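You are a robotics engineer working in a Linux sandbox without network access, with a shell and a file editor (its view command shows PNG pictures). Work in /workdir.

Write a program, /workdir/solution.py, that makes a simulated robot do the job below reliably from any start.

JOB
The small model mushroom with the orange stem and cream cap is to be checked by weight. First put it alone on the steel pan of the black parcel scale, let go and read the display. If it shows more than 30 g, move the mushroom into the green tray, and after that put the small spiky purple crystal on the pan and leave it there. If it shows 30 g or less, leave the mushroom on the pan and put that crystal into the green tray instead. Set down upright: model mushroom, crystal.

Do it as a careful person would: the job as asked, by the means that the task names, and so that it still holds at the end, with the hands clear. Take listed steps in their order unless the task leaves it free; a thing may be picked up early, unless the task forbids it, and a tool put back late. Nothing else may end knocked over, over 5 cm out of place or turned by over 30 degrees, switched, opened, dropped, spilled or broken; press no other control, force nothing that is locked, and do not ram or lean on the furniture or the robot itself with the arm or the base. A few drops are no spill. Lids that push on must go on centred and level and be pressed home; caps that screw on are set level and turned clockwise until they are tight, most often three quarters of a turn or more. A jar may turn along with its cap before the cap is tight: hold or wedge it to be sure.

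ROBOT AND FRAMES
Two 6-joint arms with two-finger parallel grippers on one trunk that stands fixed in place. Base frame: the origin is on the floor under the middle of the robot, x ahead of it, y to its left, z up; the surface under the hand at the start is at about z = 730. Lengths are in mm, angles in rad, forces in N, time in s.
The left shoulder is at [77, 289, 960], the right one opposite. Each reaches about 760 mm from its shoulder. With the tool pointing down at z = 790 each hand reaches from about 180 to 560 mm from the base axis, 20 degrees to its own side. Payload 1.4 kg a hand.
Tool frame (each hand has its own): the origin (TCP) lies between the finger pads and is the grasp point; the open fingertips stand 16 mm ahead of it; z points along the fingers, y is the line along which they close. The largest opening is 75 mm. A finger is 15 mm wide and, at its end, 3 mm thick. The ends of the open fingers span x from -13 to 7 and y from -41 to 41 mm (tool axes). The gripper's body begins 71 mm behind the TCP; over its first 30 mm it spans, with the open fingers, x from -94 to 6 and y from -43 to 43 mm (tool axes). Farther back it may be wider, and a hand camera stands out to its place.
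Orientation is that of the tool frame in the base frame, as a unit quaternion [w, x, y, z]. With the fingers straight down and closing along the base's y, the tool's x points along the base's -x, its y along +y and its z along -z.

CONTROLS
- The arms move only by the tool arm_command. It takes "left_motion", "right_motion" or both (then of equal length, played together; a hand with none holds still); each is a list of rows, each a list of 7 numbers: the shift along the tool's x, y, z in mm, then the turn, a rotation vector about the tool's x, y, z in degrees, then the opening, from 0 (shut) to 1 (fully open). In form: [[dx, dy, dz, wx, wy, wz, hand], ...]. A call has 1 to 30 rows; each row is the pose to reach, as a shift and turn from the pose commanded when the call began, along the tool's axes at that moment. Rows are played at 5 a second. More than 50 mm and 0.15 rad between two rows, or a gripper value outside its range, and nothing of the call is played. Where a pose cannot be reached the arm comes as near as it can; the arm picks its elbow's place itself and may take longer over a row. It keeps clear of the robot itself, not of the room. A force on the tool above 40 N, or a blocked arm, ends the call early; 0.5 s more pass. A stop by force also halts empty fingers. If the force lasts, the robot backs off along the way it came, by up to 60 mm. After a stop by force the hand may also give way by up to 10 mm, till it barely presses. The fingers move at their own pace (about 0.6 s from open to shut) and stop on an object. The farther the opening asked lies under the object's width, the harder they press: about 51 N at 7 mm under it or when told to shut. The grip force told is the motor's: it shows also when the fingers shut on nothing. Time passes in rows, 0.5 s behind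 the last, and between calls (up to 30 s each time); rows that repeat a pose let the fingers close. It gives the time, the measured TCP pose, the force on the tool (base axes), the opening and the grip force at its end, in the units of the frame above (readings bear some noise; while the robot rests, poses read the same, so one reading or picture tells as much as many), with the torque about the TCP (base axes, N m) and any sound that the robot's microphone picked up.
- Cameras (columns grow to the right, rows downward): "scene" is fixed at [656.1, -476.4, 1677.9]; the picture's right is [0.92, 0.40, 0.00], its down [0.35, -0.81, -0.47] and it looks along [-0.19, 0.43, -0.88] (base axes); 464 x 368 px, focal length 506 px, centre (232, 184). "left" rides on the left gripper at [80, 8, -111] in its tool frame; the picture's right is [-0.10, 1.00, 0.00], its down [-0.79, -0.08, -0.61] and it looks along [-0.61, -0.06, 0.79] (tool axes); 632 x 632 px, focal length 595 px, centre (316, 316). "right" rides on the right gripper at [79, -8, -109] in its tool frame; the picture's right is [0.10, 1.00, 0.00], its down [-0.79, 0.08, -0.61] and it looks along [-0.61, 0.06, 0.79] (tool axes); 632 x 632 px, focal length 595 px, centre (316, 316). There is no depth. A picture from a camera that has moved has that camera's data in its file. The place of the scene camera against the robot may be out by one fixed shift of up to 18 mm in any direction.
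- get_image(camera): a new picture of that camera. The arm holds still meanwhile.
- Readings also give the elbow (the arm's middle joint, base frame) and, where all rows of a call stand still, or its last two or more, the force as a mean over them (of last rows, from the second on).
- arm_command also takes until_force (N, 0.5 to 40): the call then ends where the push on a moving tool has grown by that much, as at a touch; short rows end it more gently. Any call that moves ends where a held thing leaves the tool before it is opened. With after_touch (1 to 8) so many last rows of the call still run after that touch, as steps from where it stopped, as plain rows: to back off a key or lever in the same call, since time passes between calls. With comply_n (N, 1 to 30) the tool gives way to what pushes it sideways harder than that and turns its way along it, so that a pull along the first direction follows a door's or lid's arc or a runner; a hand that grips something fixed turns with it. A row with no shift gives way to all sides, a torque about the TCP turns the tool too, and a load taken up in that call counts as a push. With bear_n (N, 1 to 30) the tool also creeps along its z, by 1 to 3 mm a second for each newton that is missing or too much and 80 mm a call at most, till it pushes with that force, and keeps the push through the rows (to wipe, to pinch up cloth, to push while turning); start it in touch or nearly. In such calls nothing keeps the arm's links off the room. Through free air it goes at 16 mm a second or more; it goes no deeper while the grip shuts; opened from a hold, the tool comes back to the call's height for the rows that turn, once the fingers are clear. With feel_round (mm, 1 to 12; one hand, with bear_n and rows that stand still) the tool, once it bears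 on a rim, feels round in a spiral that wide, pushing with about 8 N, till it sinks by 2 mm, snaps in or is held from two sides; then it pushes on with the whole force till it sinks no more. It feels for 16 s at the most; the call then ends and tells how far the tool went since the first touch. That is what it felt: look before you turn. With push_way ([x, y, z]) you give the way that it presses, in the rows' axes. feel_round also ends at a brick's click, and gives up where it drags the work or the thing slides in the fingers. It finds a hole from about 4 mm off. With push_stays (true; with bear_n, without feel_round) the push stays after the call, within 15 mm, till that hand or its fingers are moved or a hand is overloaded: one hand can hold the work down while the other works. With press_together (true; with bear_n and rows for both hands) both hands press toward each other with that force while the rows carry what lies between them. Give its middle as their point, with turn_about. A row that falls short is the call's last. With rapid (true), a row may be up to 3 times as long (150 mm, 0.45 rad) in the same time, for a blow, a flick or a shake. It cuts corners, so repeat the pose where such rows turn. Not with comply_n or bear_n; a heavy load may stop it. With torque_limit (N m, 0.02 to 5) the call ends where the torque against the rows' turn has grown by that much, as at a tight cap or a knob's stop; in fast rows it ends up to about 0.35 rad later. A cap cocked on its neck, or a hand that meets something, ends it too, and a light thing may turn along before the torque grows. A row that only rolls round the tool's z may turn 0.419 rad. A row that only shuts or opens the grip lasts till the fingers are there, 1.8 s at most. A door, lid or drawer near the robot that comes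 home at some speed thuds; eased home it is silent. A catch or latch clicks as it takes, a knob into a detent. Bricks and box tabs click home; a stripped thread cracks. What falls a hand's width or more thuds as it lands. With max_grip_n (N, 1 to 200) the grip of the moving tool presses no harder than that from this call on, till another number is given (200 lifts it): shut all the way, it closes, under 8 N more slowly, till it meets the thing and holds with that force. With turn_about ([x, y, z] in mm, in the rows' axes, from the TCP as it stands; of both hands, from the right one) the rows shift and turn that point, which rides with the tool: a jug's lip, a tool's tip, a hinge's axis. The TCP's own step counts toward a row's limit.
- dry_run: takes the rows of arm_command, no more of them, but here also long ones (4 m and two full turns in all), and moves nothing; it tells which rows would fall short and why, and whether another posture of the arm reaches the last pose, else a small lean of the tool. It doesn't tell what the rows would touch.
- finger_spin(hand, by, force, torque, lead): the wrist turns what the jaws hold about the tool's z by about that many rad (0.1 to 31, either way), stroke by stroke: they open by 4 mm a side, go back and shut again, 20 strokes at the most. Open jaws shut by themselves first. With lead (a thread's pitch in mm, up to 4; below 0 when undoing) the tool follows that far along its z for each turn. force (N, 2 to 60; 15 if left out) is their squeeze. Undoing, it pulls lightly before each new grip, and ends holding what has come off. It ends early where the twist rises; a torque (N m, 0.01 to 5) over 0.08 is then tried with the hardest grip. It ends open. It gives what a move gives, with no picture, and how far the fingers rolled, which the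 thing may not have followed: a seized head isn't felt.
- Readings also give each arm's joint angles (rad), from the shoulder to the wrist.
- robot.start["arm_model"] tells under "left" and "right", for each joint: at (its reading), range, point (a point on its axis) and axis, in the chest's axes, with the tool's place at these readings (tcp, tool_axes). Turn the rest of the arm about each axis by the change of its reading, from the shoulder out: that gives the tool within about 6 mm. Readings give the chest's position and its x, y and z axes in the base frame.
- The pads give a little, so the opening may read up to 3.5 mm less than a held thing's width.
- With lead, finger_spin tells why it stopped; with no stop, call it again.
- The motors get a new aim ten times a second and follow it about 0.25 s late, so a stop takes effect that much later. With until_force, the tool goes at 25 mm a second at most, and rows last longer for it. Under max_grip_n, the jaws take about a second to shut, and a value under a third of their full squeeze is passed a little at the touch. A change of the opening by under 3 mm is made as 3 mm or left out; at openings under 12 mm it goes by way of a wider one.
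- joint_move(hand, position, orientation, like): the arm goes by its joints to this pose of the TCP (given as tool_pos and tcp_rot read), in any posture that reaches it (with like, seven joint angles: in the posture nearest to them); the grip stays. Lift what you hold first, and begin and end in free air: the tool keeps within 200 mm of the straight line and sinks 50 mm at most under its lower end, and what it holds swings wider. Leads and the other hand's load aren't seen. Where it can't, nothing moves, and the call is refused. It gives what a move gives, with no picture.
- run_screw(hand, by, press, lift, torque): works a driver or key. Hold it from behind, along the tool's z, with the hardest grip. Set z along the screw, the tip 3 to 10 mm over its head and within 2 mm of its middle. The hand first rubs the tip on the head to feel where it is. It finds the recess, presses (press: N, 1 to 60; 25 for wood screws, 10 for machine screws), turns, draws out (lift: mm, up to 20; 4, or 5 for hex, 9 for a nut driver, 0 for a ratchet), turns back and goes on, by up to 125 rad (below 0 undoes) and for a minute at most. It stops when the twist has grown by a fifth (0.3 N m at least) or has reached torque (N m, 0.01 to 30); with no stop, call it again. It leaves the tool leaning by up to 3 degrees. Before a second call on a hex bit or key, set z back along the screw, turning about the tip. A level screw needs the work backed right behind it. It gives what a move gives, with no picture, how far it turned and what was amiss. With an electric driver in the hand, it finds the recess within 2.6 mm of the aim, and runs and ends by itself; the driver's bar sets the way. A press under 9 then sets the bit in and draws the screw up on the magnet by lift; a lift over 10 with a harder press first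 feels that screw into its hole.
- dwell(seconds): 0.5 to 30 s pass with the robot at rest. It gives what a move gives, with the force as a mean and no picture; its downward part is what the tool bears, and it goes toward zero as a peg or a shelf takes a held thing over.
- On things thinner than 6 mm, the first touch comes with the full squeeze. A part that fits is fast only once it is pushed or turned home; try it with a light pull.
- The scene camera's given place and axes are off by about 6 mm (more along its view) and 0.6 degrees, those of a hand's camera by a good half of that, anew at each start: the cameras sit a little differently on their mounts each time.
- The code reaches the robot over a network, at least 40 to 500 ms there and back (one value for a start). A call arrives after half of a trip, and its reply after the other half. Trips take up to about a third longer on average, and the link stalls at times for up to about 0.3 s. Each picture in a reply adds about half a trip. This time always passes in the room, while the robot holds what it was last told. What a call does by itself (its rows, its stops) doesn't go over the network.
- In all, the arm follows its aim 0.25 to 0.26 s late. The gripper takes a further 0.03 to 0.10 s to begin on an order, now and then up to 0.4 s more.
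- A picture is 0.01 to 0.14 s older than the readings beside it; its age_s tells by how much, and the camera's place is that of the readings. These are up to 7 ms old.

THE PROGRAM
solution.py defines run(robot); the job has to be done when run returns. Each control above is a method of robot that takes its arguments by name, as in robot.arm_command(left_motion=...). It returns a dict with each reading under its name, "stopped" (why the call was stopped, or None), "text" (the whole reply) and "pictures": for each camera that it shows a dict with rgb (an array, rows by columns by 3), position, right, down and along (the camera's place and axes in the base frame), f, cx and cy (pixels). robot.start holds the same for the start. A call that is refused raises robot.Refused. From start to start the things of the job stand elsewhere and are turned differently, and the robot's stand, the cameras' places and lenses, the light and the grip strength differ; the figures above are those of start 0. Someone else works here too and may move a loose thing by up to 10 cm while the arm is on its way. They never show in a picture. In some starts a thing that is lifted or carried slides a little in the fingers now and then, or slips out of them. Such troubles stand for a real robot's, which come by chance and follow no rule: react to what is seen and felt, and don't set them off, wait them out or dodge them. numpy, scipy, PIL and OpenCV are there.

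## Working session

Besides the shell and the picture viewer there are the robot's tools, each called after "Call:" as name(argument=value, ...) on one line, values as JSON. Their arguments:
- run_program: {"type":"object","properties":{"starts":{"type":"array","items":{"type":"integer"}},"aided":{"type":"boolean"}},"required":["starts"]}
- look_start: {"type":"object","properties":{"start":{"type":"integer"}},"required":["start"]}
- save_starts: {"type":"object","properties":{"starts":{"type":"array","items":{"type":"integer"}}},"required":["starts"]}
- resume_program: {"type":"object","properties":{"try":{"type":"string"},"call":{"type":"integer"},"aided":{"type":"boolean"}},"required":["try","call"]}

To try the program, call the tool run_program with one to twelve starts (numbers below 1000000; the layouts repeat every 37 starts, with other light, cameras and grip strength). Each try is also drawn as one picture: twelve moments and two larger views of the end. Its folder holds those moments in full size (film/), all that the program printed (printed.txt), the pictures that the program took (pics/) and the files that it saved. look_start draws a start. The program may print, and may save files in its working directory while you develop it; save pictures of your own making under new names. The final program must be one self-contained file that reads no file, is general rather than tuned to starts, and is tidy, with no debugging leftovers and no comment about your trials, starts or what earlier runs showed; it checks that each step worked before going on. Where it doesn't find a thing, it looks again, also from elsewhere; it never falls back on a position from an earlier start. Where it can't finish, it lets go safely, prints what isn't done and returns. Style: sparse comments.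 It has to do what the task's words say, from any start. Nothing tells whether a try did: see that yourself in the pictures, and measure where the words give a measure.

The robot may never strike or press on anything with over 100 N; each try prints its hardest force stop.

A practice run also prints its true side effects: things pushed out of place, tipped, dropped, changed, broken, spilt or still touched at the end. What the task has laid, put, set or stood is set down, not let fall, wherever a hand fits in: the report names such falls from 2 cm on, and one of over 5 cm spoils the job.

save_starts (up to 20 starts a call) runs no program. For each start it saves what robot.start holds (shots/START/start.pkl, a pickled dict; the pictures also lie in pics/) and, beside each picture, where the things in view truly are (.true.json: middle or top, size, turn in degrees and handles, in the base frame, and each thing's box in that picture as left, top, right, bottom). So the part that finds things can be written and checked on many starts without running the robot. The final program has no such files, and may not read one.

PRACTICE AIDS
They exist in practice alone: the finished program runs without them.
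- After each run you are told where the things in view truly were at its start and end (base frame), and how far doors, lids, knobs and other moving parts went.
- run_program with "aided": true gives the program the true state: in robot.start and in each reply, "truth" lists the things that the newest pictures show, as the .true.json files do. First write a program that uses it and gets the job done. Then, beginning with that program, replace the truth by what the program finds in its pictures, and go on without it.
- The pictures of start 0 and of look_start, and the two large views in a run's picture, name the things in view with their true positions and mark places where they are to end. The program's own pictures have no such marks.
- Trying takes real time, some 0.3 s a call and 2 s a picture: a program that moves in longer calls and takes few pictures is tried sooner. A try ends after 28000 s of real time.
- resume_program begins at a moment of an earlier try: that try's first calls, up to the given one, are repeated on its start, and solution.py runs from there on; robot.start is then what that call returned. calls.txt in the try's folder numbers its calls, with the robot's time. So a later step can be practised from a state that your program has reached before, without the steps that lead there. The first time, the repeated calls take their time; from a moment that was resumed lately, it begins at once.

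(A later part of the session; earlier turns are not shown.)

```bash
cd /workdir && ls -la . src dev && cat src/1_base.py
```

```text
.:
total 44
drwxr-xr-x  9 agent agent 4096 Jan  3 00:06 .
drwxr-xr-x 22 root  root  4096 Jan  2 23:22 ..
drwxr-xr-x  2 agent agent 4096 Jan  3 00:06 dev
drwxr-xr-x  2 agent agent 4096 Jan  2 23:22 pics
drwxr-xr-x 10 agent agent 4096 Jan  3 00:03 runs
drwxr-xr-x 42 agent agent 4096 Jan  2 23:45 shots
-rw-r--r--  1 agent agent 6020 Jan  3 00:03 solution.py
drwxr-xr-x  2 agent agent 4096 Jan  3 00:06 src
drwxr-xr-x  3 agent agent 4096 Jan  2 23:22 start0
drwxr-xr-x  2 agent agent 4096 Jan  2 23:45 view

dev:
total 804
drwxr-xr-x 2 agent agent   4096 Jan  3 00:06 .
drwxr-xr-x 9 agent agent   4096 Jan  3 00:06 ..
-rw-r--r-- 1 agent agent   1289 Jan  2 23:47 base0.py
-rw-r--r-- 1 agent agent   1409 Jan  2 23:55 base1.py
-rw-r--r-- 1 agent agent    352 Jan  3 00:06 build.py
-rw-r--r-- 1 agent agent    882 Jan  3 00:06 e_scene.py
-rw-r--r-- 1 agent agent   1168 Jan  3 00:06 glyphs.py
-rw-r--r-- 1 agent agent   1299 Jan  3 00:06 glyphs.txt
-rw-r--r-- 1 agent agent   3295 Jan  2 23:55 kin.py
-rw-r--r-- 1 agent agent 715537 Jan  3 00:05 lcd.pkl
-rw-r--r-- 1 agent agent    569 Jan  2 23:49 m.py
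-rw-r--r-- 1 agent agent  23421 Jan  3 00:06 main.py
-rw-r--r-- 1 agent agent    557 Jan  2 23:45 mont.py
-rw-r--r-- 1 agent agent    658 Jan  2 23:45 summ.py
-rw-r--r-- 1 agent agent    675 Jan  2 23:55 t1.py
-rw-r--r-- 1 agent agent    956 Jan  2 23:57 t2.py
-rw-r--r-- 1 agent agent   1696 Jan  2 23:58 t3.py
-rw-r--r-- 1 agent agent   2431 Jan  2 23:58 t4.py
-rw-r--r-- 1 agent agent   2917 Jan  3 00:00 t5.py
-rw-r--r-- 1 agent agent   1267 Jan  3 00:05 t6.py
-rw-r--r-- 1 agent agent   2336 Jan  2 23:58 vis0.py

src:
total 36
drwxr-xr-x 2 agent agent  4096 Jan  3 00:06 .
drwxr-xr-x 9 agent agent  4096 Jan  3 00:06 ..
-rw-r--r-- 1 agent agent  4131 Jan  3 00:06 1_base.py
-rw-r--r-- 1 agent agent 18001 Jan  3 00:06 2_view.py
"""Weighs the model mushroom on the parcel scale, then sorts it and the crystal by the reading.

Places are kept in the scene camera's frame (mm), and each arm is registered to it on the scale.
A tool state is [x, y, z, heading, bank, tilt]; a positive tilt points the fingers forward.
"""

from collections import namedtuple

import cv2
import numpy as np
from numpy.linalg import norm
from scipy import ndimage
from scipy.optimize import least_squares, minimize
from scipy.spatial.transform import Rotation

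UP = np.array([0.0, 0.0, 1.0])
TABLE = 730.0
PAN = TABLE + 18
TRAY_FLOOR = TABLE + 4
TRAY_RIM = TABLE + 20
OVERHEAD = TABLE + 270
SCALE_SIZE = (220, 170)
TRAY_SIZE = (160, 90)
PAN_MIDDLE = 18
DISPLAY_MIDDLE = -86
LIMIT_G = 30


class Trouble(Exception):
    """A step did not work."""


# ---------------------------------------------------------------- geometry

def turn(vector):
    return cv2.Rodrigues(np.asarray(vector, float))[0]


def unit(vector):
    return vector / norm(vector)


def level(heading):
    return np.stack([np.cos(heading), np.sin(heading), np.zeros_like(heading)], -1)


def angle(a, b):
    return np.arctan2(norm(np.cross(a, b)), a @ b)


def swing(a, b):
    """Rotation vector that turns direction a into direction b."""
    axis = np.cross(a, b)
    return axis / (norm(axis) + 1e-12) * angle(a, b)


def frames(states):
    angles = states[..., 3:].reshape(-1, 3) * [1, 1, -1]
    rot = Rotation.from_euler("ZXY", angles).as_matrix() * [-1, 1, -1]
    return rot.reshape(states.shape[:-1] + (3, 3))


def state_of(point, rot):
    return np.r_[point, Rotation.from_matrix(rot * [-1, 1, -1]).as_euler("ZXY") * [1, 1, -1]]


def moved(states, shift):
    states = np.array(states, float)
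    states[..., :3] += shift
    return states


def span(a, b):
    return np.maximum(norm((a - b)[..., :3], axis=-1), 280 * norm((a - b)[..., 3:], axis=-1))


def slab(size, corner, z):
    way = level(np.radians(np.add.outer([0, 90, 180, 270], np.linspace(0.01, 89.99, 6)).ravel()))
    return np.sign(way) * (np.array([*size, 0]) / 2 - corner) + corner * way + z * UP


def lathe(profile, sides=32):
    way = level(np.linspace(0, 2 * np.pi, sides, endpoint=False))
    return np.vstack([radius * way + z * UP for radius, z in profile])


def spheroid(radius, half_height, z):
    angles = np.linspace(np.arcsin(max(-0.995, -z / half_height)), 1.47, 15)
    return lathe(zip(radius * np.cos(angles), z + half_height * np.sin(angles)), 40)


class Place(namedtuple("Place", "x y yaw")):
    """Where a flat-bottomed thing stands."""

    def to_room(self, points):
        return np.asarray(points, float) @ turn(UP * self.yaw).T + [self.x, self.y, 0]

    def to_own(self, points):
        return (points - [self.x, self.y, 0]) @ turn(UP * self.yaw)

    def beyond(self, points, size):
        over = np.abs(self.to_own(points)[..., :2]) - np.array(size) / 2
        return norm(np.maximum(over, 0), axis=-1) + np.minimum(over.max(-1), 0)


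Kind = namedtuple("Kind", "name colour foot body cap radius height grip opening widths stand_off rest")
Pose = namedtuple("Pose", "foot axis")

MUSHROOM = Kind(
    "mushroom", "orange", foot=spheroid(19.5, 5, 2), body=lathe([(9.5, 5), (7.5, 36)]),
    cap=spheroid(25.2, 14, 46), radius=25, height=61, grip=44, opening=75, widths=(38, 54),
    stand_off=(55, 32), rest=0.13)
CRYSTAL = Kind(
    "crystal", "purple", foot=spheroid(15, 4.5, 3), body=lathe([(10, 5), (14.5, 22), (5, 38)]),
    cap=None, radius=17, height=42, grip=19, opening=56, widths=(12, 37),
    stand_off=(35, 48), rest=0.0)
KINDS = (MUSHROOM, CRYSTAL)

SCALE_SHAPE = slab(SCALE_SIZE, 20, PAN - 0.5)
TRAY_SHAPE = np.vstack([slab(TRAY_SIZE, 11, TRAY_RIM), slab((155, 85), 11, TABLE + 6)])
RING_RADIUS, RING_WIDTH, RING_MIDDLE = 95, 50, TABLE + 103
RING_SHAPE = lathe([(RING_RADIUS, -RING_WIDTH / 2), (RING_RADIUS, RING_WIDTH / 2)])[:, [0, 2, 1]] + RING_MIDDLE * UP


def posed(shape, pose):
    return shape @ turn(swing(UP, pose.axis)).T + pose.foot


def grip_point(kind, pose):
    return pose.foot + kind.grip * pose.axis


def stands(pose):
    return angle(pose.axis, UP) < 0.5
```

```bash
cd /workdir && cat src/2_view.py
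```

```text
# ---------------------------------------------------------------- pictures

def morph(mask, operation, radius):
    kernel = cv2.getStructuringElement(cv2.MORPH_ELLIPSE, (2 * radius + 1, 2 * radius + 1))
    return cv2.morphologyEx(mask.astype(np.uint8), operation, kernel) > 0


def contours(mask, least=0):
    found = cv2.findContours(mask.astype(np.uint8), cv2.RETR_EXTERNAL, cv2.CHAIN_APPROX_NONE)[0]
    return sorted((c[:, 0] for c in found if cv2.contourArea(c) >= least), key=cv2.contourArea, reverse=True)


def hull(pixels):
    return cv2.convexHull(pixels.astype(np.float32), returnPoints=False)[:, 0]


def paint(canvas, pixels, value=1):
    corners = np.clip(pixels[hull(pixels)], -4000, 4000)
    cv2.fillConvexPoly(canvas, np.round(corners * 8).astype(np.int32), value, shift=3)
    return canvas


def outward(corners):
    sides = np.roll(corners, -1, axis=0) - corners
    return sides[:, ::-1] * [1, -1] / (norm(sides, axis=1, keepdims=True) + 1e-9)


def outside(pixels, probes):
    """Signed distance of the probes from the convex outline of the pixels."""
    corners = pixels[hull(pixels)]
    normals = outward(corners)
    return (probes @ normals.T - np.sum(normals * corners, axis=1)).max(axis=1)


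def sample(image, pixels, fill=0.0):
    return cv2.remap(image.astype(np.float32), pixels.astype(np.float32), None, cv2.INTER_LINEAR, borderValue=fill)


def unhidden(pixels):
    """How many pixels a point lies inside the part of a hand picture that open fingers leave free."""
    u, v = pixels[..., 0], pixels[..., 1]
    ahead = np.minimum(np.minimum(u, 631 - u), 225 - v)
    between = np.minimum(np.minimum(u - 190, 445 - u), 495 - v)
    return np.minimum(v, np.maximum(ahead, between))


class View:
    """A picture with its camera. Colours are taken relative to the wood of the table."""

    def __init__(self, picture, wood=None):
        self.rgb = np.ascontiguousarray(picture["rgb"], np.uint8)
        self.position = np.array(picture["position"], float)
        self.rot = Rotation.from_matrix(np.array([picture[k] for k in ("right", "down", "along")]).T).as_matrix()
        self.f = picture["f"]
        self.centre = np.array([picture["cx"], picture["cy"]]) - 0.5
        self.smooth = cv2.GaussianBlur(self.rgb.astype(np.float32), (0, 0), 0.8)
        log = np.log(self.smooth + 10)
        tan = cv2.inRange(cv2.cvtColor(self.rgb, cv2.COLOR_RGB2HSV), (13, 40, 70), (33, 160, 255)) > 0
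        if wood is None or tan.mean() > 0.12:
            wood = np.median(log[tan] if tan.any() else log.reshape(-1, 3), axis=0)
        self.reference = wood
        log -= wood
        self.light = light = log[..., 1]
        red, blue = log[..., 0] - light, log[..., 2] - light
        self.wood = (abs(red - 0.02) < 0.13) & (abs(blue + 0.08) < 0.28) & (light > -1.2)
        self.grey = (abs(red + 0.12) < 0.18) & (abs(blue - 0.39) < 0.22)
        self.white = self.grey & (blue > 0.26) & (light > -0.15)
        self.cream = (abs(red + 0.08) < 0.11) & (abs(blue - 0.22) < 0.13) & (light > 0.05)
        self.green = (red < -0.35) & (blue < 0.12) & (light > -1.5)
        self.purple = (blue > 0.6) & (red > -0.05) & (blue - red > 0.45)
        self.orange = (red > 0.36) & (blue < 0.02)

    def project(self, points):
        local = (points - self.position) @ self.rot
        return self.f * local[..., :2] / np.maximum(local[..., 2:], 5) + self.centre

    def ray(self, pixels):
        flat = (np.asarray(pixels, float) - self.centre) / self.f
        return np.concatenate([flat, np.ones_like(flat[..., :1])], axis=-1) @ self.rot.T

    def on_plane(self, pixels, z):
        rays = self.ray(pixels)
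        return self.position + rays * (z - self.position[2]) / np.minimum(rays[..., 2:], -1e-3)

    def blank(self):
        return np.zeros(self.light.shape, np.uint8)

    def table(self):
        patches = contours(morph(self.wood, cv2.MORPH_OPEN, 3), 2500)
        return paint(self.blank(), np.vstack(patches)) > 0 if patches else self.blank() > 0

    def footprints(self, mask, z):
        return [self.on_plane(c, z)[:, :2].astype(np.float32) for c in contours(mask, 12)]


# ---------------------------------------------------------------- finding things from above

def find_box(view, mask, size, z):
    for outline in view.footprints(mask, z):
        middle, sides, degrees = cv2.minAreaRect(outline)
        fits = np.allclose(sorted(sides, reverse=True), size, atol=13)
        if fits and cv2.contourArea(outline) > 0.88 * sides[0] * sides[1]:
            return Place(*middle, np.radians(degrees + (0 if sides[0] > sides[1] else 90)))
    return None


def find_tray(view):
    return find_box(view, morph(view.green, cv2.MORPH_CLOSE, 1), TRAY_SIZE, TRAY_RIM - 4)


def find_scale(view):
    dark = view.grey & (view.light < -0.5) & morph(view.table(), cv2.MORPH_ERODE, 2)
    dark = ndimage.binary_fill_holes(morph(dark, cv2.MORPH_CLOSE, 1))
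    place = find_box(view, morph(dark, cv2.MORPH_OPEN, 5), SCALE_SIZE, PAN)
    if place is None:
        return None
    window = slab((16, 50), 7, PAN) + [DISPLAY_MIDDLE, 0, 0]
    both = (place, place._replace(yaw=place.yaw - np.pi))
    return max(both, key=lambda p: sample(view.light, view.project(p.to_room(window))[None]).mean())


def spot(view, kind):
    """Grip points of the blobs in a picture from above that may be this thing, likeliest first."""
    z = TABLE + kind.grip + 3
    found = []
    if kind is CRYSTAL:
        for outline in view.footprints(morph(view.purple, cv2.MORPH_CLOSE, 1), z):
            found.append((abs(np.log(cv2.contourArea(cv2.convexHull(outline)) / 1000)), outline))
    else:
        ground = cv2.medianBlur(view.rgb[..., 2].copy(), int(view.f / 16) * 2 + 1)
        caps = morph(view.cream & (view.smooth[..., 2] > 1.24 * ground), cv2.MORPH_OPEN, 2)
        stems = view.on_plane(np.argwhere(view.orange)[:, ::-1], z)[:, :2]
        pixel = ((view.position[2] - z) / view.f) ** 2
        for outline in view.footprints(caps, z):
            middle, sides, _ = cv2.minAreaRect(outline)
            stem = pixel * np.sum(norm(stems - middle, axis=1) < 62)
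            ragged = abs(cv2.contourArea(outline) / (np.pi / 4 * sides[0] * sides[1]) - 1)
            lying = 0.2 + abs(min(sides) - 29) / 25 + (stem < 250)
            flaw = abs(max(sides) - 50) / 25 + min(abs(min(sides) - 48) / 25, lying)
            found.append((flaw + 2 * ragged + max(0, stem - 1100) / 1000, outline))
    found.sort(key=lambda item: item[0])
    return [np.r_[cv2.minAreaRect(outline)[0], z] for flaw, outline in found if flaw < 0.7]


def find_ring(views, near):
    """Place of the tall white ring, from its outline in weighted views."""
    maps, seeds = [], []
    for view, ignore, weight in views:
        white = morph(view.white & ~ignore, cv2.MORPH_OPEN, 3)
        wood = view.wood.astype(np.uint8)
        for outline in contours(white, 150)[:3]:
            paint(wood, outline, 0)
            seeds.append(view.on_plane(outline.mean(axis=0), RING_MIDDLE + 30)[:2])
        votes = cv2.resize(np.float32(white) - wood, None, fx=0.5, fy=0.5, interpolation=cv2.INTER_AREA)
        maps.append((view, votes * weight * (2 * norm(view.position - near) / view.f) ** 2))

    def cost(x):
        shape = Place(x[0], x[1], x[2] / 100).to_room(RING_SHAPE)
        covers = (paint(np.zeros(m.shape, np.uint8), v.project(shape) / 2 - 0.25) for v, m in maps)
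        return -sum(float(m[c > 0].sum()) for c, (_, m) in zip(covers, maps))

    steps = (-70, -35, 0, 35, 70)
    starts = [np.array([x + dx, y + dy, yaw]) for x, y in seeds if norm([x, y] - near[:2]) < 420
              for dx in steps for dy in steps for yaw in range(0, 314, 35)]
    fits = [minimize(cost, x, method="Nelder-Mead",
                     options={"initial_simplex": x + 25 * np.eye(4, 3), "xatol": 0.7, "fatol": 20})
            for x in sorted(starts, key=cost)[:8]]
    best = min(fits, key=lambda fit: fit.fun, default=None)
    return Place(best.x[0], best.x[1], best.x[2] / 100) if best is not None and best.fun < -600 else None


# ---------------------------------------------------------------- measuring with a hand camera

def finger_tip(view, expected):
    u, v = np.round(expected).astype(int)
    labels, _ = ndimage.label(view.light[v - 35:v + 65, u - 60:u + 60] < -0.6)
    finger = (labels == labels[-1, 60]) & (labels > 0)
    widths = finger.sum(axis=1)
    top = np.argmax(widths >= 3)
    if 3 <= top <= 70 and 9 < widths[top + 10] < 26 and 18 < widths[top + 25] < 42:
        return np.array([u - 60 + np.nonzero(finger[top + 3])[0].mean(), v - 35 + top])
    return None


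def register(view, pivot, scale, tray):
    """The camera's shift and turn about the pivot, and the tray's place, that fit the picture."""
    position, rot = view.position, view.rot

    def border(mask):
        edge = mask & ~morph(mask, cv2.MORPH_ERODE, 1) & morph(view.wood, cv2.MORPH_DILATE, 4)
        pixels = np.argwhere(edge)[::2, ::-1].astype(float)
        return pixels[unhidden(pixels) > 2]

    def nudged(x):
        return Place(*(np.array(tray) + x[6:] * [5, 5, 0.02]))

    def misses(x, edges):
        skew = turn(x[3:6] * 0.06)
        view.position, view.rot = pivot + skew @ (position - pivot) + x[:3] * [15, 15, 8], skew @ rot
        shapes = (scale.to_room(SCALE_SHAPE), nudged(x).to_room(TRAY_SHAPE))
        return [outside(view.project(shape), pixels) + 0.5 for shape, pixels in zip(shapes, edges)]

    def residuals(x, edges, width):
        off = np.concatenate(misses(x, edges)) / width
        return np.r_[0.6 * off / np.sqrt(1 + off ** 2), x]

    borders = [border(morph(view.grey, cv2.MORPH_OPEN, 3)), border(morph(view.green, cv2.MORPH_OPEN, 2))]
    fits = []
    for x in np.vstack([np.zeros(9), np.eye(9)[3:6], -np.eye(9)[3:6]]):
        for width in (25, 10, 4, 1.5):
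            close = [pixels[abs(off) < 3 * width] for pixels, off in zip(borders, misses(x, borders))]
            x = least_squares(residuals, x, args=(close, width), max_nfev=12).x
        fits.append(([int(np.sum(abs(off) < 2)) for off in misses(x, borders)], x))
    hits, x = max(fits, key=lambda fit: sum(fit[0]) - 2 * fit[1] @ fit[1])
    misses(x, borders)
    if hits[0] < 120 or abs(x).max() > 3.5:
        return None
    return x[:3] * [15, 15, 8], turn(x[3:6] * 0.06), nudged(x) if hits[1] > 60 else None


def match_blob(view, kind, outline, axis):
    """Pose with this axis whose silhouette covers the blob, and how well it does."""
    size = np.ptp(outline, axis=0).max()
    low = np.maximum(outline.min(axis=0) - 0.5 * size, 0)
    high = np.minimum(outline.max(axis=0) + 0.5 * size, view.light.shape[::-1])
    zoom = 56 / size
    blob = np.zeros(np.ceil((high - low) * zoom).astype(int)[::-1], np.uint8)
    cv2.fillPoly(blob, [np.round((outline - low) * zoom * 8).astype(np.int32)], 1, shift=3)
    middle = np.argwhere(blob).mean(axis=0)[::-1]
    aim, depth = low + middle / zoom, view.f * zoom * np.sqrt(1000 / blob.sum())
    for _ in range(4):
        pose = Pose(view.position + view.ray(aim) * depth - 14 * axis, axis)
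        drawn = np.zeros_like(blob)
        parts = [(kind.foot, 1), (kind.body, 1)]
        if kind.cap is not None and (view.position - pose.foot) @ axis > 20:
            parts.append((kind.cap, 0))
        for shape, value in parts:
            paint(drawn, (view.project(posed(shape, pose)) - low) * zoom, value)
        if drawn.sum() < 30:
            return 0.0, pose
        aim = aim + (middle - np.argwhere(drawn).mean(axis=0)[::-1]) / zoom
        depth *= np.sqrt(drawn.sum() / blob.sum())
    return (drawn & blob).sum() / (drawn | blob).sum(), pose


def rim(view, shape, pose):
    """Points of the shape on its silhouette, their pixels and their outward normals."""
    pixels = view.project(posed(shape, pose))
    order = hull(pixels)
    normals = outward(pixels[order])
    normals += np.roll(normals, 1, axis=0)
    return shape[order], pixels[order], normals / (norm(normals, axis=1, keepdims=True) + 1e-9)


def contrast(view, pixels, normals, step):
    change = sample(view.smooth, pixels + step * normals, np.nan) - sample(view.smooth, pixels - step * normals, np.nan)
    return np.nan_to_num(norm(change, axis=-1))


def find_edges(view, shape, pose, reach, mask):
    _, pixels, normals = rim(view, shape, pose)
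    steps = np.arange(-reach, reach + 0.1, 0.5)
    normals = normals[:, None]
    probes = pixels[:, None] + normals * steps[:, None]
    strength = contrast(view, probes, normals, 1) * np.exp(-0.5 * (steps / reach) ** 2)
    if mask is not None:
        strength *= (sample(mask, probes - 3 * normals) > 0.5) & (sample(mask, probes + 3.5 * normals) < 0.5)
    clear = strength.max(axis=1) > 7
    return probes[np.arange(len(probes)), strength.argmax(axis=1)][clear], clear.mean()


def lean_to_cap(view, kind, pose, slack):
    """Leans the pose so that the cap's outline lies on the strongest edges."""
    points, _, normals = rim(view, kind.cap, pose)
    grid = np.linspace(-1, 1, 25) * (2 + kind.grip * slack)
    shifts = np.stack(np.meshgrid(grid, grid, 2 * grid[::3]), axis=-1).reshape(-1, 3)
    shifts = shifts @ (turn(swing(view.rot[:, 2], unit(grip_point(kind, pose) - view.position))) @ view.rot).T
    pixels = view.project(posed(points, pose) + shifts[:, None])
    score = np.sqrt(np.minimum(contrast(view, pixels, normals, 2), 50)).mean(axis=1)
    shift = shifts[np.argmax(score - 0.01 * (shifts @ pose.axis) ** 2)]
    return Pose(pose.foot + shift, pose.axis)


def refine(view, kind, pose, expected, slack):
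    """Fits the outlines of foot and cap; slack (rad) is how far the axis may be from the expected one."""
    mask = getattr(view, kind.colour)
    across = turn(swing(UP, expected))[:, :2]

    def pose_of(x):
        return Pose(x[:3], unit(expected + across @ x[3:]))

    def residuals(x, parts, start):
        off = np.concatenate([outside(view.project(posed(shape, pose_of(x))), edges) for shape, edges in parts])
        return np.r_[off / (1 + off ** 2) ** 0.4, x[3:] / slack * 2, (x[:3] - start) / 10]

    def fit(parts):
        x = np.r_[pose.foot, pose.axis @ across / (pose.axis @ expected)]
        return pose_of(least_squares(residuals, x, args=(parts, pose.foot), x_scale=[1, 1, 1, 0.02, 0.02], max_nfev=15).x)

    zoom = view.f / norm(pose.foot - view.position)
    for reach in (4, 2):
        pose = fit([(kind.foot, find_edges(view, kind.foot, pose, max(4, reach * zoom), mask)[0])])
    cap_pose = lean_to_cap(view, kind, pose, slack) if kind.cap is not None else None
    for reach in (1.5, 0.8):
        edges, share = find_edges(view, kind.foot, pose, max(3, reach * zoom), mask)
        parts = [(kind.foot, edges)]
        if kind.cap is not None:
            parts.append((kind.cap, find_edges(view, kind.cap, cap_pose, max(3, reach * zoom), None)[0]))
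        pose = cap_pose = fit(parts)
    return pose if share > 0.25 else None


def sightings(view, kind, axes, slack):
    """Poses of all that looks like this thing in a hand picture; the first of the axes is preferred."""
    found = []
    for outline in contours(morph(getattr(view, kind.colour), cv2.MORPH_CLOSE, 2), 150)[:4]:
        if kind.cap is None:
            outline = outline[hull(outline)]
        matches = [match_blob(view, kind, outline, axis) for axis in axes]
        matches[0] = (matches[0][0] + 0.04, matches[0][1])
        overlap, pose = max(matches, key=lambda match: match[0])
        pose = refine(view, kind, pose, pose.axis, slack) if overlap > 0.6 else None
        if pose is not None:
            found.append(pose)
    return found


# ---------------------------------------------------------------- the display

DIGITS = """
@GLYPHS@
"""
GLYPHS = [cv2.resize(np.float32([[".:+#".index(c) for c in row] for row in rows]), (44, 64), interpolation=cv2.INTER_CUBIC)
          for rows in zip(*(line.split() for line in DIGITS.strip().splitlines()))]


def display_face(view, scale):
    """The display window, upright and 240 by 96 pixels, or None where it is not wholly seen."""
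    ahead, left = np.meshgrid(np.arange(36, -23, -0.25), np.arange(52, -52, -0.25), indexing="ij")
    points = scale.to_room(np.stack([ahead + DISPLAY_MIDDLE, left, np.full_like(left, PAN)], axis=-1))
    patch = cv2.GaussianBlur(sample(view.rgb[..., 1], view.project(points)), (0, 0), 1)
    dark, bright = np.percentile(patch, [30, 93])
    for outline in contours(patch > (dark + bright) / 2, 18000):
        corners = np.float32([outline[np.argmax(outline @ way)] for way in ((-1, -1), (1, -1), (1, 1), (-1, 1))])
        sides = norm(corners - np.roll(corners, -1, axis=0), axis=1)
        if np.allclose(sides, [243, 96, 243, 96], rtol=0.12):
            warp = cv2.getPerspectiveTransform(corners, np.float32([[0, 0], [239, 0], [239, 95], [0, 95]]))
            return cv2.warpPerspective(patch, warp, (240, 96))
    return None


def read_face(face):
    """The grams shown. The text is centred, so its width tells the number of digits."""
    paper = cv2.blur(np.percentile(face[4:-4], 95, axis=0)[None].astype(np.float32), (31, 1))
    ink = 1 - np.float32(face) / np.maximum(paper, 1)
    columns = np.nonzero(np.sum(ink[8:-8, 6:-6] > 0.55 * np.percentile(ink, 97), axis=0) > 2)[0]
    if len(columns) == 0:
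        return None
    count = int(round((np.ptp(columns) - 66) / 45))
    if not 1 <= count <= 3:
        return None
    zoom = 1.057 if count < 3 else 1.0
    grams = 0
    for i in range(count):
        middle = 120 + 44 * zoom * (i - 0.3 - count / 2)
        warp = np.float32([[zoom, 0, middle - 27.5 * zoom], [0, zoom, 43 - 36.5 * zoom]])
        cell = cv2.warpAffine(ink, warp, (56, 74), flags=cv2.WARP_INVERSE_MAP | cv2.INTER_LINEAR)
        scores = [cv2.matchTemplate(cell, glyph, cv2.TM_CCOEFF_NORMED).max() for glyph in GLYPHS]
        second, best = np.sort(scores)[-2:]
        if best < 0.8 or best - second < 0.03:
            return None
        grams = 10 * grams + int(np.argmax(scores))
    return grams
```

```bash
cd /workdir && cat dev/kin.py && cat dev/build.py && cat dev/e_scene.py
```

```text
import numpy as np
from scipy.spatial.transform import Rotation as Rot
UP = np.array([0.0, 0.0, 1.0])
norm = np.linalg.norm
def wrap(a): return (a + np.pi) % (2 * np.pi) - np.pi
def quat_mat(q): return Rot.from_quat([q[1],q[2],q[3],q[0]]).as_matrix()
class Chain:
    """Closed-form kinematics; joints: yaw, shoulder, elbow, pitch, swing, roll."""

    USED = [0, 1, 3, 4, 5, 6]

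    def __init__(self, model, chest):
        pts = np.array(model["point"])[self.USED] + chest
        axes = np.array(model["axis"])[self.USED]
        tcp = np.array(model["tcp"]) + chest
        rot = Rot.from_matrix(np.array(model["tool_axes"]).T).as_matrix()
        self.base = np.array([*pts[0, :2], pts[1, 2]])
        self.offset = norm(pts[1] - self.base)
        self.upper, self.fore = norm(pts[2] - pts[1]), norm(pts[3] - pts[2])
        self.neck = norm(np.cross(pts[4] - pts[3], axes[4]))
        wrist = pts[4] - axes[4] * ((pts[4] - pts[3]) @ axes[4])
        self.tool = rot.T @ (tcp - wrist)
        q = self.solve(tcp, rot)
        side = np.array([-np.sin(q[0]), np.cos(q[0]), 0])
        own = [UP, -side, side, side, np.cross(wrist - pts[3], side), rot[:, 2]]
        self.sign = np.sign(np.sum(axes * own, axis=1))
        self.zero = q - self.sign * np.array(model["at"])[self.USED]
        ends = self.zero[:, None] + self.sign[:, None] * np.array(model["range"])[self.USED]
        self.low, self.high = ends.min(1), ends.max(1)

    def from_reading(self, angles):
        return self.zero + self.sign * np.array(angles)[self.USED]

    def solve(self, p, rot):
        w = p - rot @ self.tool - self.base
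        yaw = np.arctan2(w[1], w[0])
        out = np.array([np.cos(yaw), np.sin(yaw), 0])
        side = np.array([-out[1], out[0], 0])
        z = rot[:, 2]
        swing = np.arcsin(np.clip(z @ side, -1, 1))
        dip = np.arctan2(z @ out, -z[2]) - np.pi / 2
        r = w @ out - self.offset - self.neck * np.cos(dip)
        h = w[2] - self.neck * np.sin(dip)
        c = (r * r + h * h - self.upper ** 2 - self.fore ** 2) / (2 * self.upper * self.fore)
        elbow = np.arccos(max(c, -1)) if c < 1 else -np.arccosh(c)
        shoulder = np.arctan2(h, r) + np.arctan2(self.fore * np.sin(elbow), self.upper + self.fore * np.cos(elbow))
        back = np.sin(dip) * out - np.cos(dip) * UP
        roll = np.arctan2(-rot[:, 1] @ back, rot[:, 0] @ back)
        return np.array([yaw, shoulder, elbow, shoulder - elbow - dip, swing, roll])

    def links(self, q):
        out = np.array([np.cos(q[0]), np.sin(q[0]), 0])
        side = np.array([-out[1], out[0], 0])
        slopes = np.array([q[1], q[1] - q[2], q[1] - q[2] - q[3]])
        ways = np.cos(slopes)[:, None] * out + np.sin(slopes)[:, None] * UP
        steps = ways * np.array([[self.upper], [self.fore], [self.neck]])
        joints = self.base + self.offset * out + np.cumsum(steps, axis=0)
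        z = np.cos(q[4]) * ways[2] + np.sin(q[4]) * side
        back = np.sin(slopes[2]) * out - np.cos(slopes[2]) * UP
        across = np.cos(q[4]) * side - np.sin(q[4]) * ways[2]
        c, s = np.cos(q[5]), np.sin(q[5])
        return joints, np.array([c * back + s * across, c * across - s * back, z]).T

    def pose(self, q):
        joints, rot = self.links(q)
        return joints[2] + rot @ self.tool, rot
import glob,sys
s=''.join(open(f).read() for f in sorted(glob.glob('/workdir/src/*.py'))).replace('@GLYPHS@',open('/workdir/dev/glyphs.txt').read()).rstrip()+'\n'
open('/workdir/dev/main.py','w').write(s)
for a in sys.argv[1:]:
    if a!='final': s+='\n\n'+open(f'/workdir/dev/{a}.py').read()
if sys.argv[1:]: open('/workdir/solution.py','w').write(s)
import sys,pickle,glob,json; sys.path.insert(0,'dev')
from main import *
np.set_printoptions(precision=0,suppress=True,linewidth=170)
print([read_face(f) for f in pickle.load(open('dev/lcd.pkl','rb'))])
for s in sorted(int(p.split('/')[1]) for p in glob.glob('shots/*')):
    d=pickle.load(open(f'shots/{s}/start.pkl','rb')); v=View(d['pictures']['scene'])
    T={t['name']:t for t in json.load(open(f'shots/{s}/pics/000_scene.true.json'))['things'][::-1]}
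    sc,tr=find_scale(v),find_tray(v); t=T['finished parts tray']
    off=np.array(tr[:2])-t['centre'][:2]
    def e(p,n): return np.array(p[:2])-T[n]['centre'][:2]-off
    print(s,'off',off,'yaw %.1f'%((np.degrees(tr.yaw)-t['yaw']+90)%180-90),'scale',sc and (e(sc,'parcel scale'),round(float(np.degrees(sc.yaw)),1)),'m',*[e(p,'model mushroom') for p in spot(v,MUSHROOM)],'c',*[e(p,'model crystal') for p in spot(v,CRYSTAL)])
```

```bash
cd /workdir && cat solution.py && cat dev/t5.py && cat dev/m.py dev/mont.py && ls runs runs/005_start12 runs/004_start6 && nproc && free -g
```

```text
import numpy as np
from scipy.spatial.transform import Rotation as Rot
UP = np.array([0.0, 0.0, 1.0])
norm = np.linalg.norm
def wrap(a): return (a + np.pi) % (2 * np.pi) - np.pi
def quat_mat(q): return Rot.from_quat([q[1],q[2],q[3],q[0]]).as_matrix()
class Chain:
    """Closed-form kinematics; joints: yaw, shoulder, elbow, pitch, swing, roll."""

    USED = [0, 1, 3, 4, 5, 6]

    def __init__(self, model, chest):
        pts = np.array(model["point"])[self.USED] + chest
        axes = np.array(model["axis"])[self.USED]
        tcp = np.array(model["tcp"]) + chest
        rot = Rot.from_matrix(np.array(model["tool_axes"]).T).as_matrix()
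        self.base = np.array([*pts[0, :2], pts[1, 2]])
        self.offset = norm(pts[1] - self.base)
        self.upper, self.fore = norm(pts[2] - pts[1]), norm(pts[3] - pts[2])
        self.neck = norm(np.cross(pts[4] - pts[3], axes[4]))
        wrist = pts[4] - axes[4] * ((pts[4] - pts[3]) @ axes[4])
        self.tool = rot.T @ (tcp - wrist)
        q = self.solve(tcp, rot)
        side = np.array([-np.sin(q[0]), np.cos(q[0]), 0])
        own = [UP, -side, side, side, np.cross(wrist - pts[3], side), rot[:, 2]]
        self.sign = np.sign(np.sum(axes * own, axis=1))
        self.zero = q - self.sign * np.array(model["at"])[self.USED]
        ends = self.zero[:, None] + self.sign[:, None] * np.array(model["range"])[self.USED]
        self.low, self.high = ends.min(1), ends.max(1)

    def from_reading(self, angles):
        return self.zero + self.sign * np.array(angles)[self.USED]

    def solve(self, p, rot):
        w = p - rot @ self.tool - self.base
        yaw = np.arctan2(w[1], w[0])
        out = np.array([np.cos(yaw), np.sin(yaw), 0])
        side = np.array([-out[1], out[0], 0])
        z = rot[:, 2]
        swing = np.arcsin(np.clip(z @ side, -1, 1))
        dip = np.arctan2(z @ out, -z[2]) - np.pi / 2
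        r = w @ out - self.offset - self.neck * np.cos(dip)
        h = w[2] - self.neck * np.sin(dip)
        c = (r * r + h * h - self.upper ** 2 - self.fore ** 2) / (2 * self.upper * self.fore)
        elbow = np.arccos(max(c, -1)) if c < 1 else -np.arccosh(c)
        shoulder = np.arctan2(h, r) + np.arctan2(self.fore * np.sin(elbow), self.upper + self.fore * np.cos(elbow))
        back = np.sin(dip) * out - np.cos(dip) * UP
        roll = np.arctan2(-rot[:, 1] @ back, rot[:, 0] @ back)
        return np.array([yaw, shoulder, elbow, shoulder - elbow - dip, swing, roll])

    def links(self, q):
        out = np.array([np.cos(q[0]), np.sin(q[0]), 0])
        side = np.array([-out[1], out[0], 0])
        slopes = np.array([q[1], q[1] - q[2], q[1] - q[2] - q[3]])
        ways = np.cos(slopes)[:, None] * out + np.sin(slopes)[:, None] * UP
        steps = ways * np.array([[self.upper], [self.fore], [self.neck]])
        joints = self.base + self.offset * out + np.cumsum(steps, axis=0)
        z = np.cos(q[4]) * ways[2] + np.sin(q[4]) * side
        back = np.sin(slopes[2]) * out - np.cos(slopes[2]) * UP
        across = np.cos(q[4]) * side - np.sin(q[4]) * ways[2]
        c, s = np.cos(q[5]), np.sin(q[5])
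        return joints, np.array([c * back + s * across, c * across - s * back, z]).T

    def pose(self, q):
        joints, rot = self.links(q)
        return joints[2] + rot @ self.tool, rot
import pickle
def tool_rot(az,tilt):
    return Rot.from_euler('z',az,degrees=True).as_matrix()@Rot.from_euler('y',-tilt,degrees=True).as_matrix()@np.diag([-1.,1,-1])
LOG=[]
class A:
    def __init__(s,robot,h):
        s.r=robot; s.h=h; st=robot.start; s.last=st
        s.c=Chain(st['arm_model'][h],np.array(st['chest position']))
        s.aim=s.pose(); s.g=1
    def pose(s): return np.array(s.last[s.h+'_tool_pos']),quat_mat(s.last[s.h+'_tcp_rot'])
    def q(s): return s.c.from_reading(s.last[s.h+'_joint angles'])
    def move(s,p,R,step=30,ang=0.12,**k):
        p=np.array(p,float); p0,R0=s.aim
        q=s.c.solve(p,R)
        if (q<s.c.low+0.03).any() or (q>s.c.high-0.03).any() or q[2]<0.05: print('skip',p,np.round(q,2)); return
        d=R0.T@(p-p0); w=Rot.from_matrix(R0.T@R).as_rotvec()
        n=int(max(1,np.ceil(norm(d)/step),np.ceil(norm(w)/ang)))
        rows=[[*map(float,d*(i+1)/n),*map(float,np.degrees(w)*(i+1)/n),s.g] for i in range(n)]
        q0=s.q(); qa0=s.c.solve(p0,R0)
        s.last=r=s.r.arm_command(**{s.h+'_motion':rows},**k); s.aim=(p,R)
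        LOG.append(dict(kind='move',h=s.h,q0=q0,qa0=qa0,qa=q,q=s.q(),aim=s.aim,r=r))
        if r['stopped']: print(r['stopped'])
        return r
    def img(s,cam=None):
        r=s.r.get_image(camera=cam or s.h)
        LOG.append(dict(kind='img',h=cam or s.h,pic=r['pictures'][cam or s.h],truth=r.get('truth'),r=s.last,q=s.q()))
def run(robot):
    T={t['name']:t for t in robot.start['truth']}
    s=np.array(T['parcel scale']['centre'])
    L=A(robot,'left'); R=A(robot,'right')
    LOG.append(dict(kind='start',r=robot.start))
    p=R.pose()[0]
    R.move([p[0],p[1],1020],tool_rot(0,20))
    R.move([300,-150,1020],tool_rot(20,20))
    L.move(s+[-140,90,170],tool_rot(-50,-5)); L.img()
    R.g=0; Q=tool_rot(75,35)
    R.move(s+[50,-130,150],Q)
    R.move(s+[70,-55,45],Q)
    for i in range(30):
        R.move(s+[70,-55,14-(i%15)*1.1-0.5*(i//15)],Q,step=8); L.img()
    R.move(s+[70,-55,60],Q)
    def lag(tag): print(tag,np.round(R.pose()[0]-R.aim[0],1),R.last['right_wrist_force'],R.last['stopped'])
    lag('up')
    R.move(s+[70,-55,-40],Q,step=5,until_force=6); lag('touch'); print(R.pose()[0])
    R.aim=R.pose()
    R.move(s+[70,-55,60],Q); lag('up')
    R.move(s+[70,-55,90],Q); lag('up')
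    R.move(s+[70,-55,60],Q); lag('down')
    q=Rot.from_matrix(Q).as_quat()[[3,0,1,2]]
    t=R.last['time_s']
    R.last=robot.joint_move(hand='right',position=list(map(float,s+[70,-55,70])),orientation=list(map(float,q)),like=R.last['right_joint angles']); R.aim=(s+[70,-55,70],Q); lag('jm %.1f'%(R.last['time_s']-t))
    R.move(s+[70,-55,100],Q); lag('up')
    R.move(s+[70,-55,60],Q); lag('down')
    pickle.dump(LOG,open('log.pkl','wb'))
import sys,pickle,glob,json; sys.path.insert(0,'dev')
from vis0 import *
import t4
t4.SC=slab(220,170,20,17.5); t4.TR=np.vstack([slab(160,90,11,20),slab(155,85,11,6)])
np.set_printoptions(precision=1,suppress=True,linewidth=170)
ss=sorted(int(p.split('/')[1]) for p in glob.glob('shots/*'))
def tip(v,uv):
    u,w=np.round(uv).astype(int); win=v.l[w-35:w+65,u-60:u+60]<-0.75
    lab,_=ndimage.label(win); k=lab[-1,60]
    if not k: return None
    m=lab==k; width=m.sum(1); top=np.argmax(width>=3)
    if top<3 or top>70 or not(9<width[top+10]<26 and 18<width[top+25]<42): return None
    return np.array([u-60+np.nonzero(m[top+3])[0].mean(),w-35+top])
O={'left':[],'right':[]};LC=[]
for s in ss:
    d=pickle.load(open(f'shots/{s}/start.pkl','rb'))
    for h in O:
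        v=View(d['pictures'][h]); p=np.array(d[h+'_tool_pos']); R=quat_mat(d[h+'_tcp_rot'])
        P=np.array([[3,-38.5,16],[3,38.5,16.]])@R.T+p
        t=[tip(v,uv) for uv in v.project(P)]
        if t[0] is None or t[1] is None: continue
        r=v.ray(np.array(t)); k=np.linalg.lstsq(np.stack([r[0],-r[1]],1),P[0]-P[1],rcond=None)[0]
        O[h].append(np.r_[((P-r*k[:,None]).mean(0)-v.pos)@R,(v.pos-p)@R])
    if s<16:
        T=json.load(open(f'shots/{s}/pics/000_scene.true.json'))['things']; tcp=np.array(d['left_tool_pos'])
        x,n=t4.fit(d['pictures']['left'],T,tcp); v=View(d['pictures']['left'])
        Q=turn(np.radians(x[3:])); v.pos=tcp+Q@(v.pos-tcp)+x[:3]; v.rot=Q@v.rot
        c=np.array([t for t in T if t['name']=='parcel scale'][0]['centre'])
        X,Y=np.meshgrid(np.arange(-60,-108,-0.25),np.arange(42,-42,-0.25),indexing='ij')
        uv=v.project(np.stack([X+c[0],Y+c[1],0*X+748],-1)).astype(np.float32); g=cv2.remap(v.l,uv,None,1)>-0.3
        print(s,x,n,'lcd',X[g.mean(1)>.3,0][[0,-1]],Y[0,g.mean(0)>.3][[0,-1]])
for h in O: a=np.array(O[h]); print(h,len(a),a.mean(0),a.std(0),abs(a-a.mean(0)).max(0))
from PIL import ImageFont,Image,ImageDraw
f=ImageFont.load_default(80); print(f)
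im=Image.new('L',(1600,110),255); ImageDraw.Draw(im).text((5,5),'0123456789 g',font=f,fill=0,stroke_width=2)
ims=[]
for f in['runs/005_start12/pics/011_left','runs/005_start12/pics/039_right']+['runs/004_start6/pics/%03d_left'%i for i in(27,30,32,34,37,44)]:
    g=cv2.imread(f+'.png'); pic=json.load(open(f+'.json')); pic['rgb']=g[...,::-1]; v=View(pic)
    m=morph((v.a<-0.13)&(v.a>-0.3)&(v.l>-0.3)&(v.b>0.1),cv2.MORPH_OPEN,1); cs=cv2.findContours(m.astype(np.uint8),0,1)[0]; c=max(cs,key=cv2.contourArea)[:,0]
    P=v.on_plane(c,748); (cx,cy),(w,h),an=cv2.minAreaRect(P[:,:2].astype(np.float32)); an=np.radians((an+45)%90-45)
    X,Y=np.meshgrid(np.linspace(20,-20,200),np.linspace(40,-40,400),indexing='ij')
    uv=v.project(np.stack([X,Y,0*X],-1)@turn(UP*an).T+[cx,cy,748]).astype(np.float32); ims.append(cv2.remap(g[...,1],uv,None,2))
cv2.imwrite('view/a.png',np.vstack([np.hstack(ims[:4]),np.hstack(ims[4:]),np.array(im)]))
import sys,numpy as np,cv2,os
out=sys.argv[1]; cols=int(sys.argv[2]); w=int(sys.argv[3]); ims=[]
for f in sys.argv[4:]:
    im=cv2.imread(f); s=w/im.shape[1]
    im=cv2.resize(im,None,fx=s,fy=s,interpolation=cv2.INTER_AREA if s<1 else cv2.INTER_CUBIC)
    cv2.putText(im,os.path.basename(f)[:-4],(5,20),0,0.6,(0,0,255),2); ims.append(im)
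H=max(i.shape[0] for i in ims)
ims=[np.pad(i,((0,H-i.shape[0]),(0,w-i.shape[1]),(0,0))) for i in ims]
while len(ims)%cols: ims.append(ims[0]*0)
cv2.imwrite(out,np.vstack([np.hstack(ims[i:i+cols]) for i in range(0,len(ims),cols)]))
import pickle,sys,numpy as np,cv2
cam=sys.argv[1]; out=sys.argv[2]; cols=int(sys.argv[3]); sc=float(sys.argv[4]); ss=[int(a) for a in sys.argv[5:]]
ims=[]
for s in ss:
    im=pickle.load(open(f'shots/{s}/start.pkl','rb'))['pictures'][cam]['rgb'][:,:,::-1].copy()
    im=cv2.resize(im,None,fx=sc,fy=sc,interpolation=cv2.INTER_AREA if sc<1 else cv2.INTER_CUBIC)
    cv2.putText(im,str(s),(5,20),0,0.7,(0,0,255),2); ims.append(im)
while len(ims)%cols: ims.append(ims[0]*0)
cv2.imwrite(out,np.vstack([np.hstack(ims[i:i+cols]) for i in range(0,len(ims),cols)]))
runs:
003_start6
004_start6
005_start12
005_start15
005_start2
005_start7
006_start13
007_start14

runs/004_start6:
calls.txt
film
film.png
log.pkl
pics
printed.txt
solution.py

runs/005_start12:
calls.txt
film
film.png
log.pkl
pics
printed.txt
solution.py
2
               total        used        free      shared  buff/cache   available
Mem:               3           0           3           0           0           3
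Swap:              0           0           0
```

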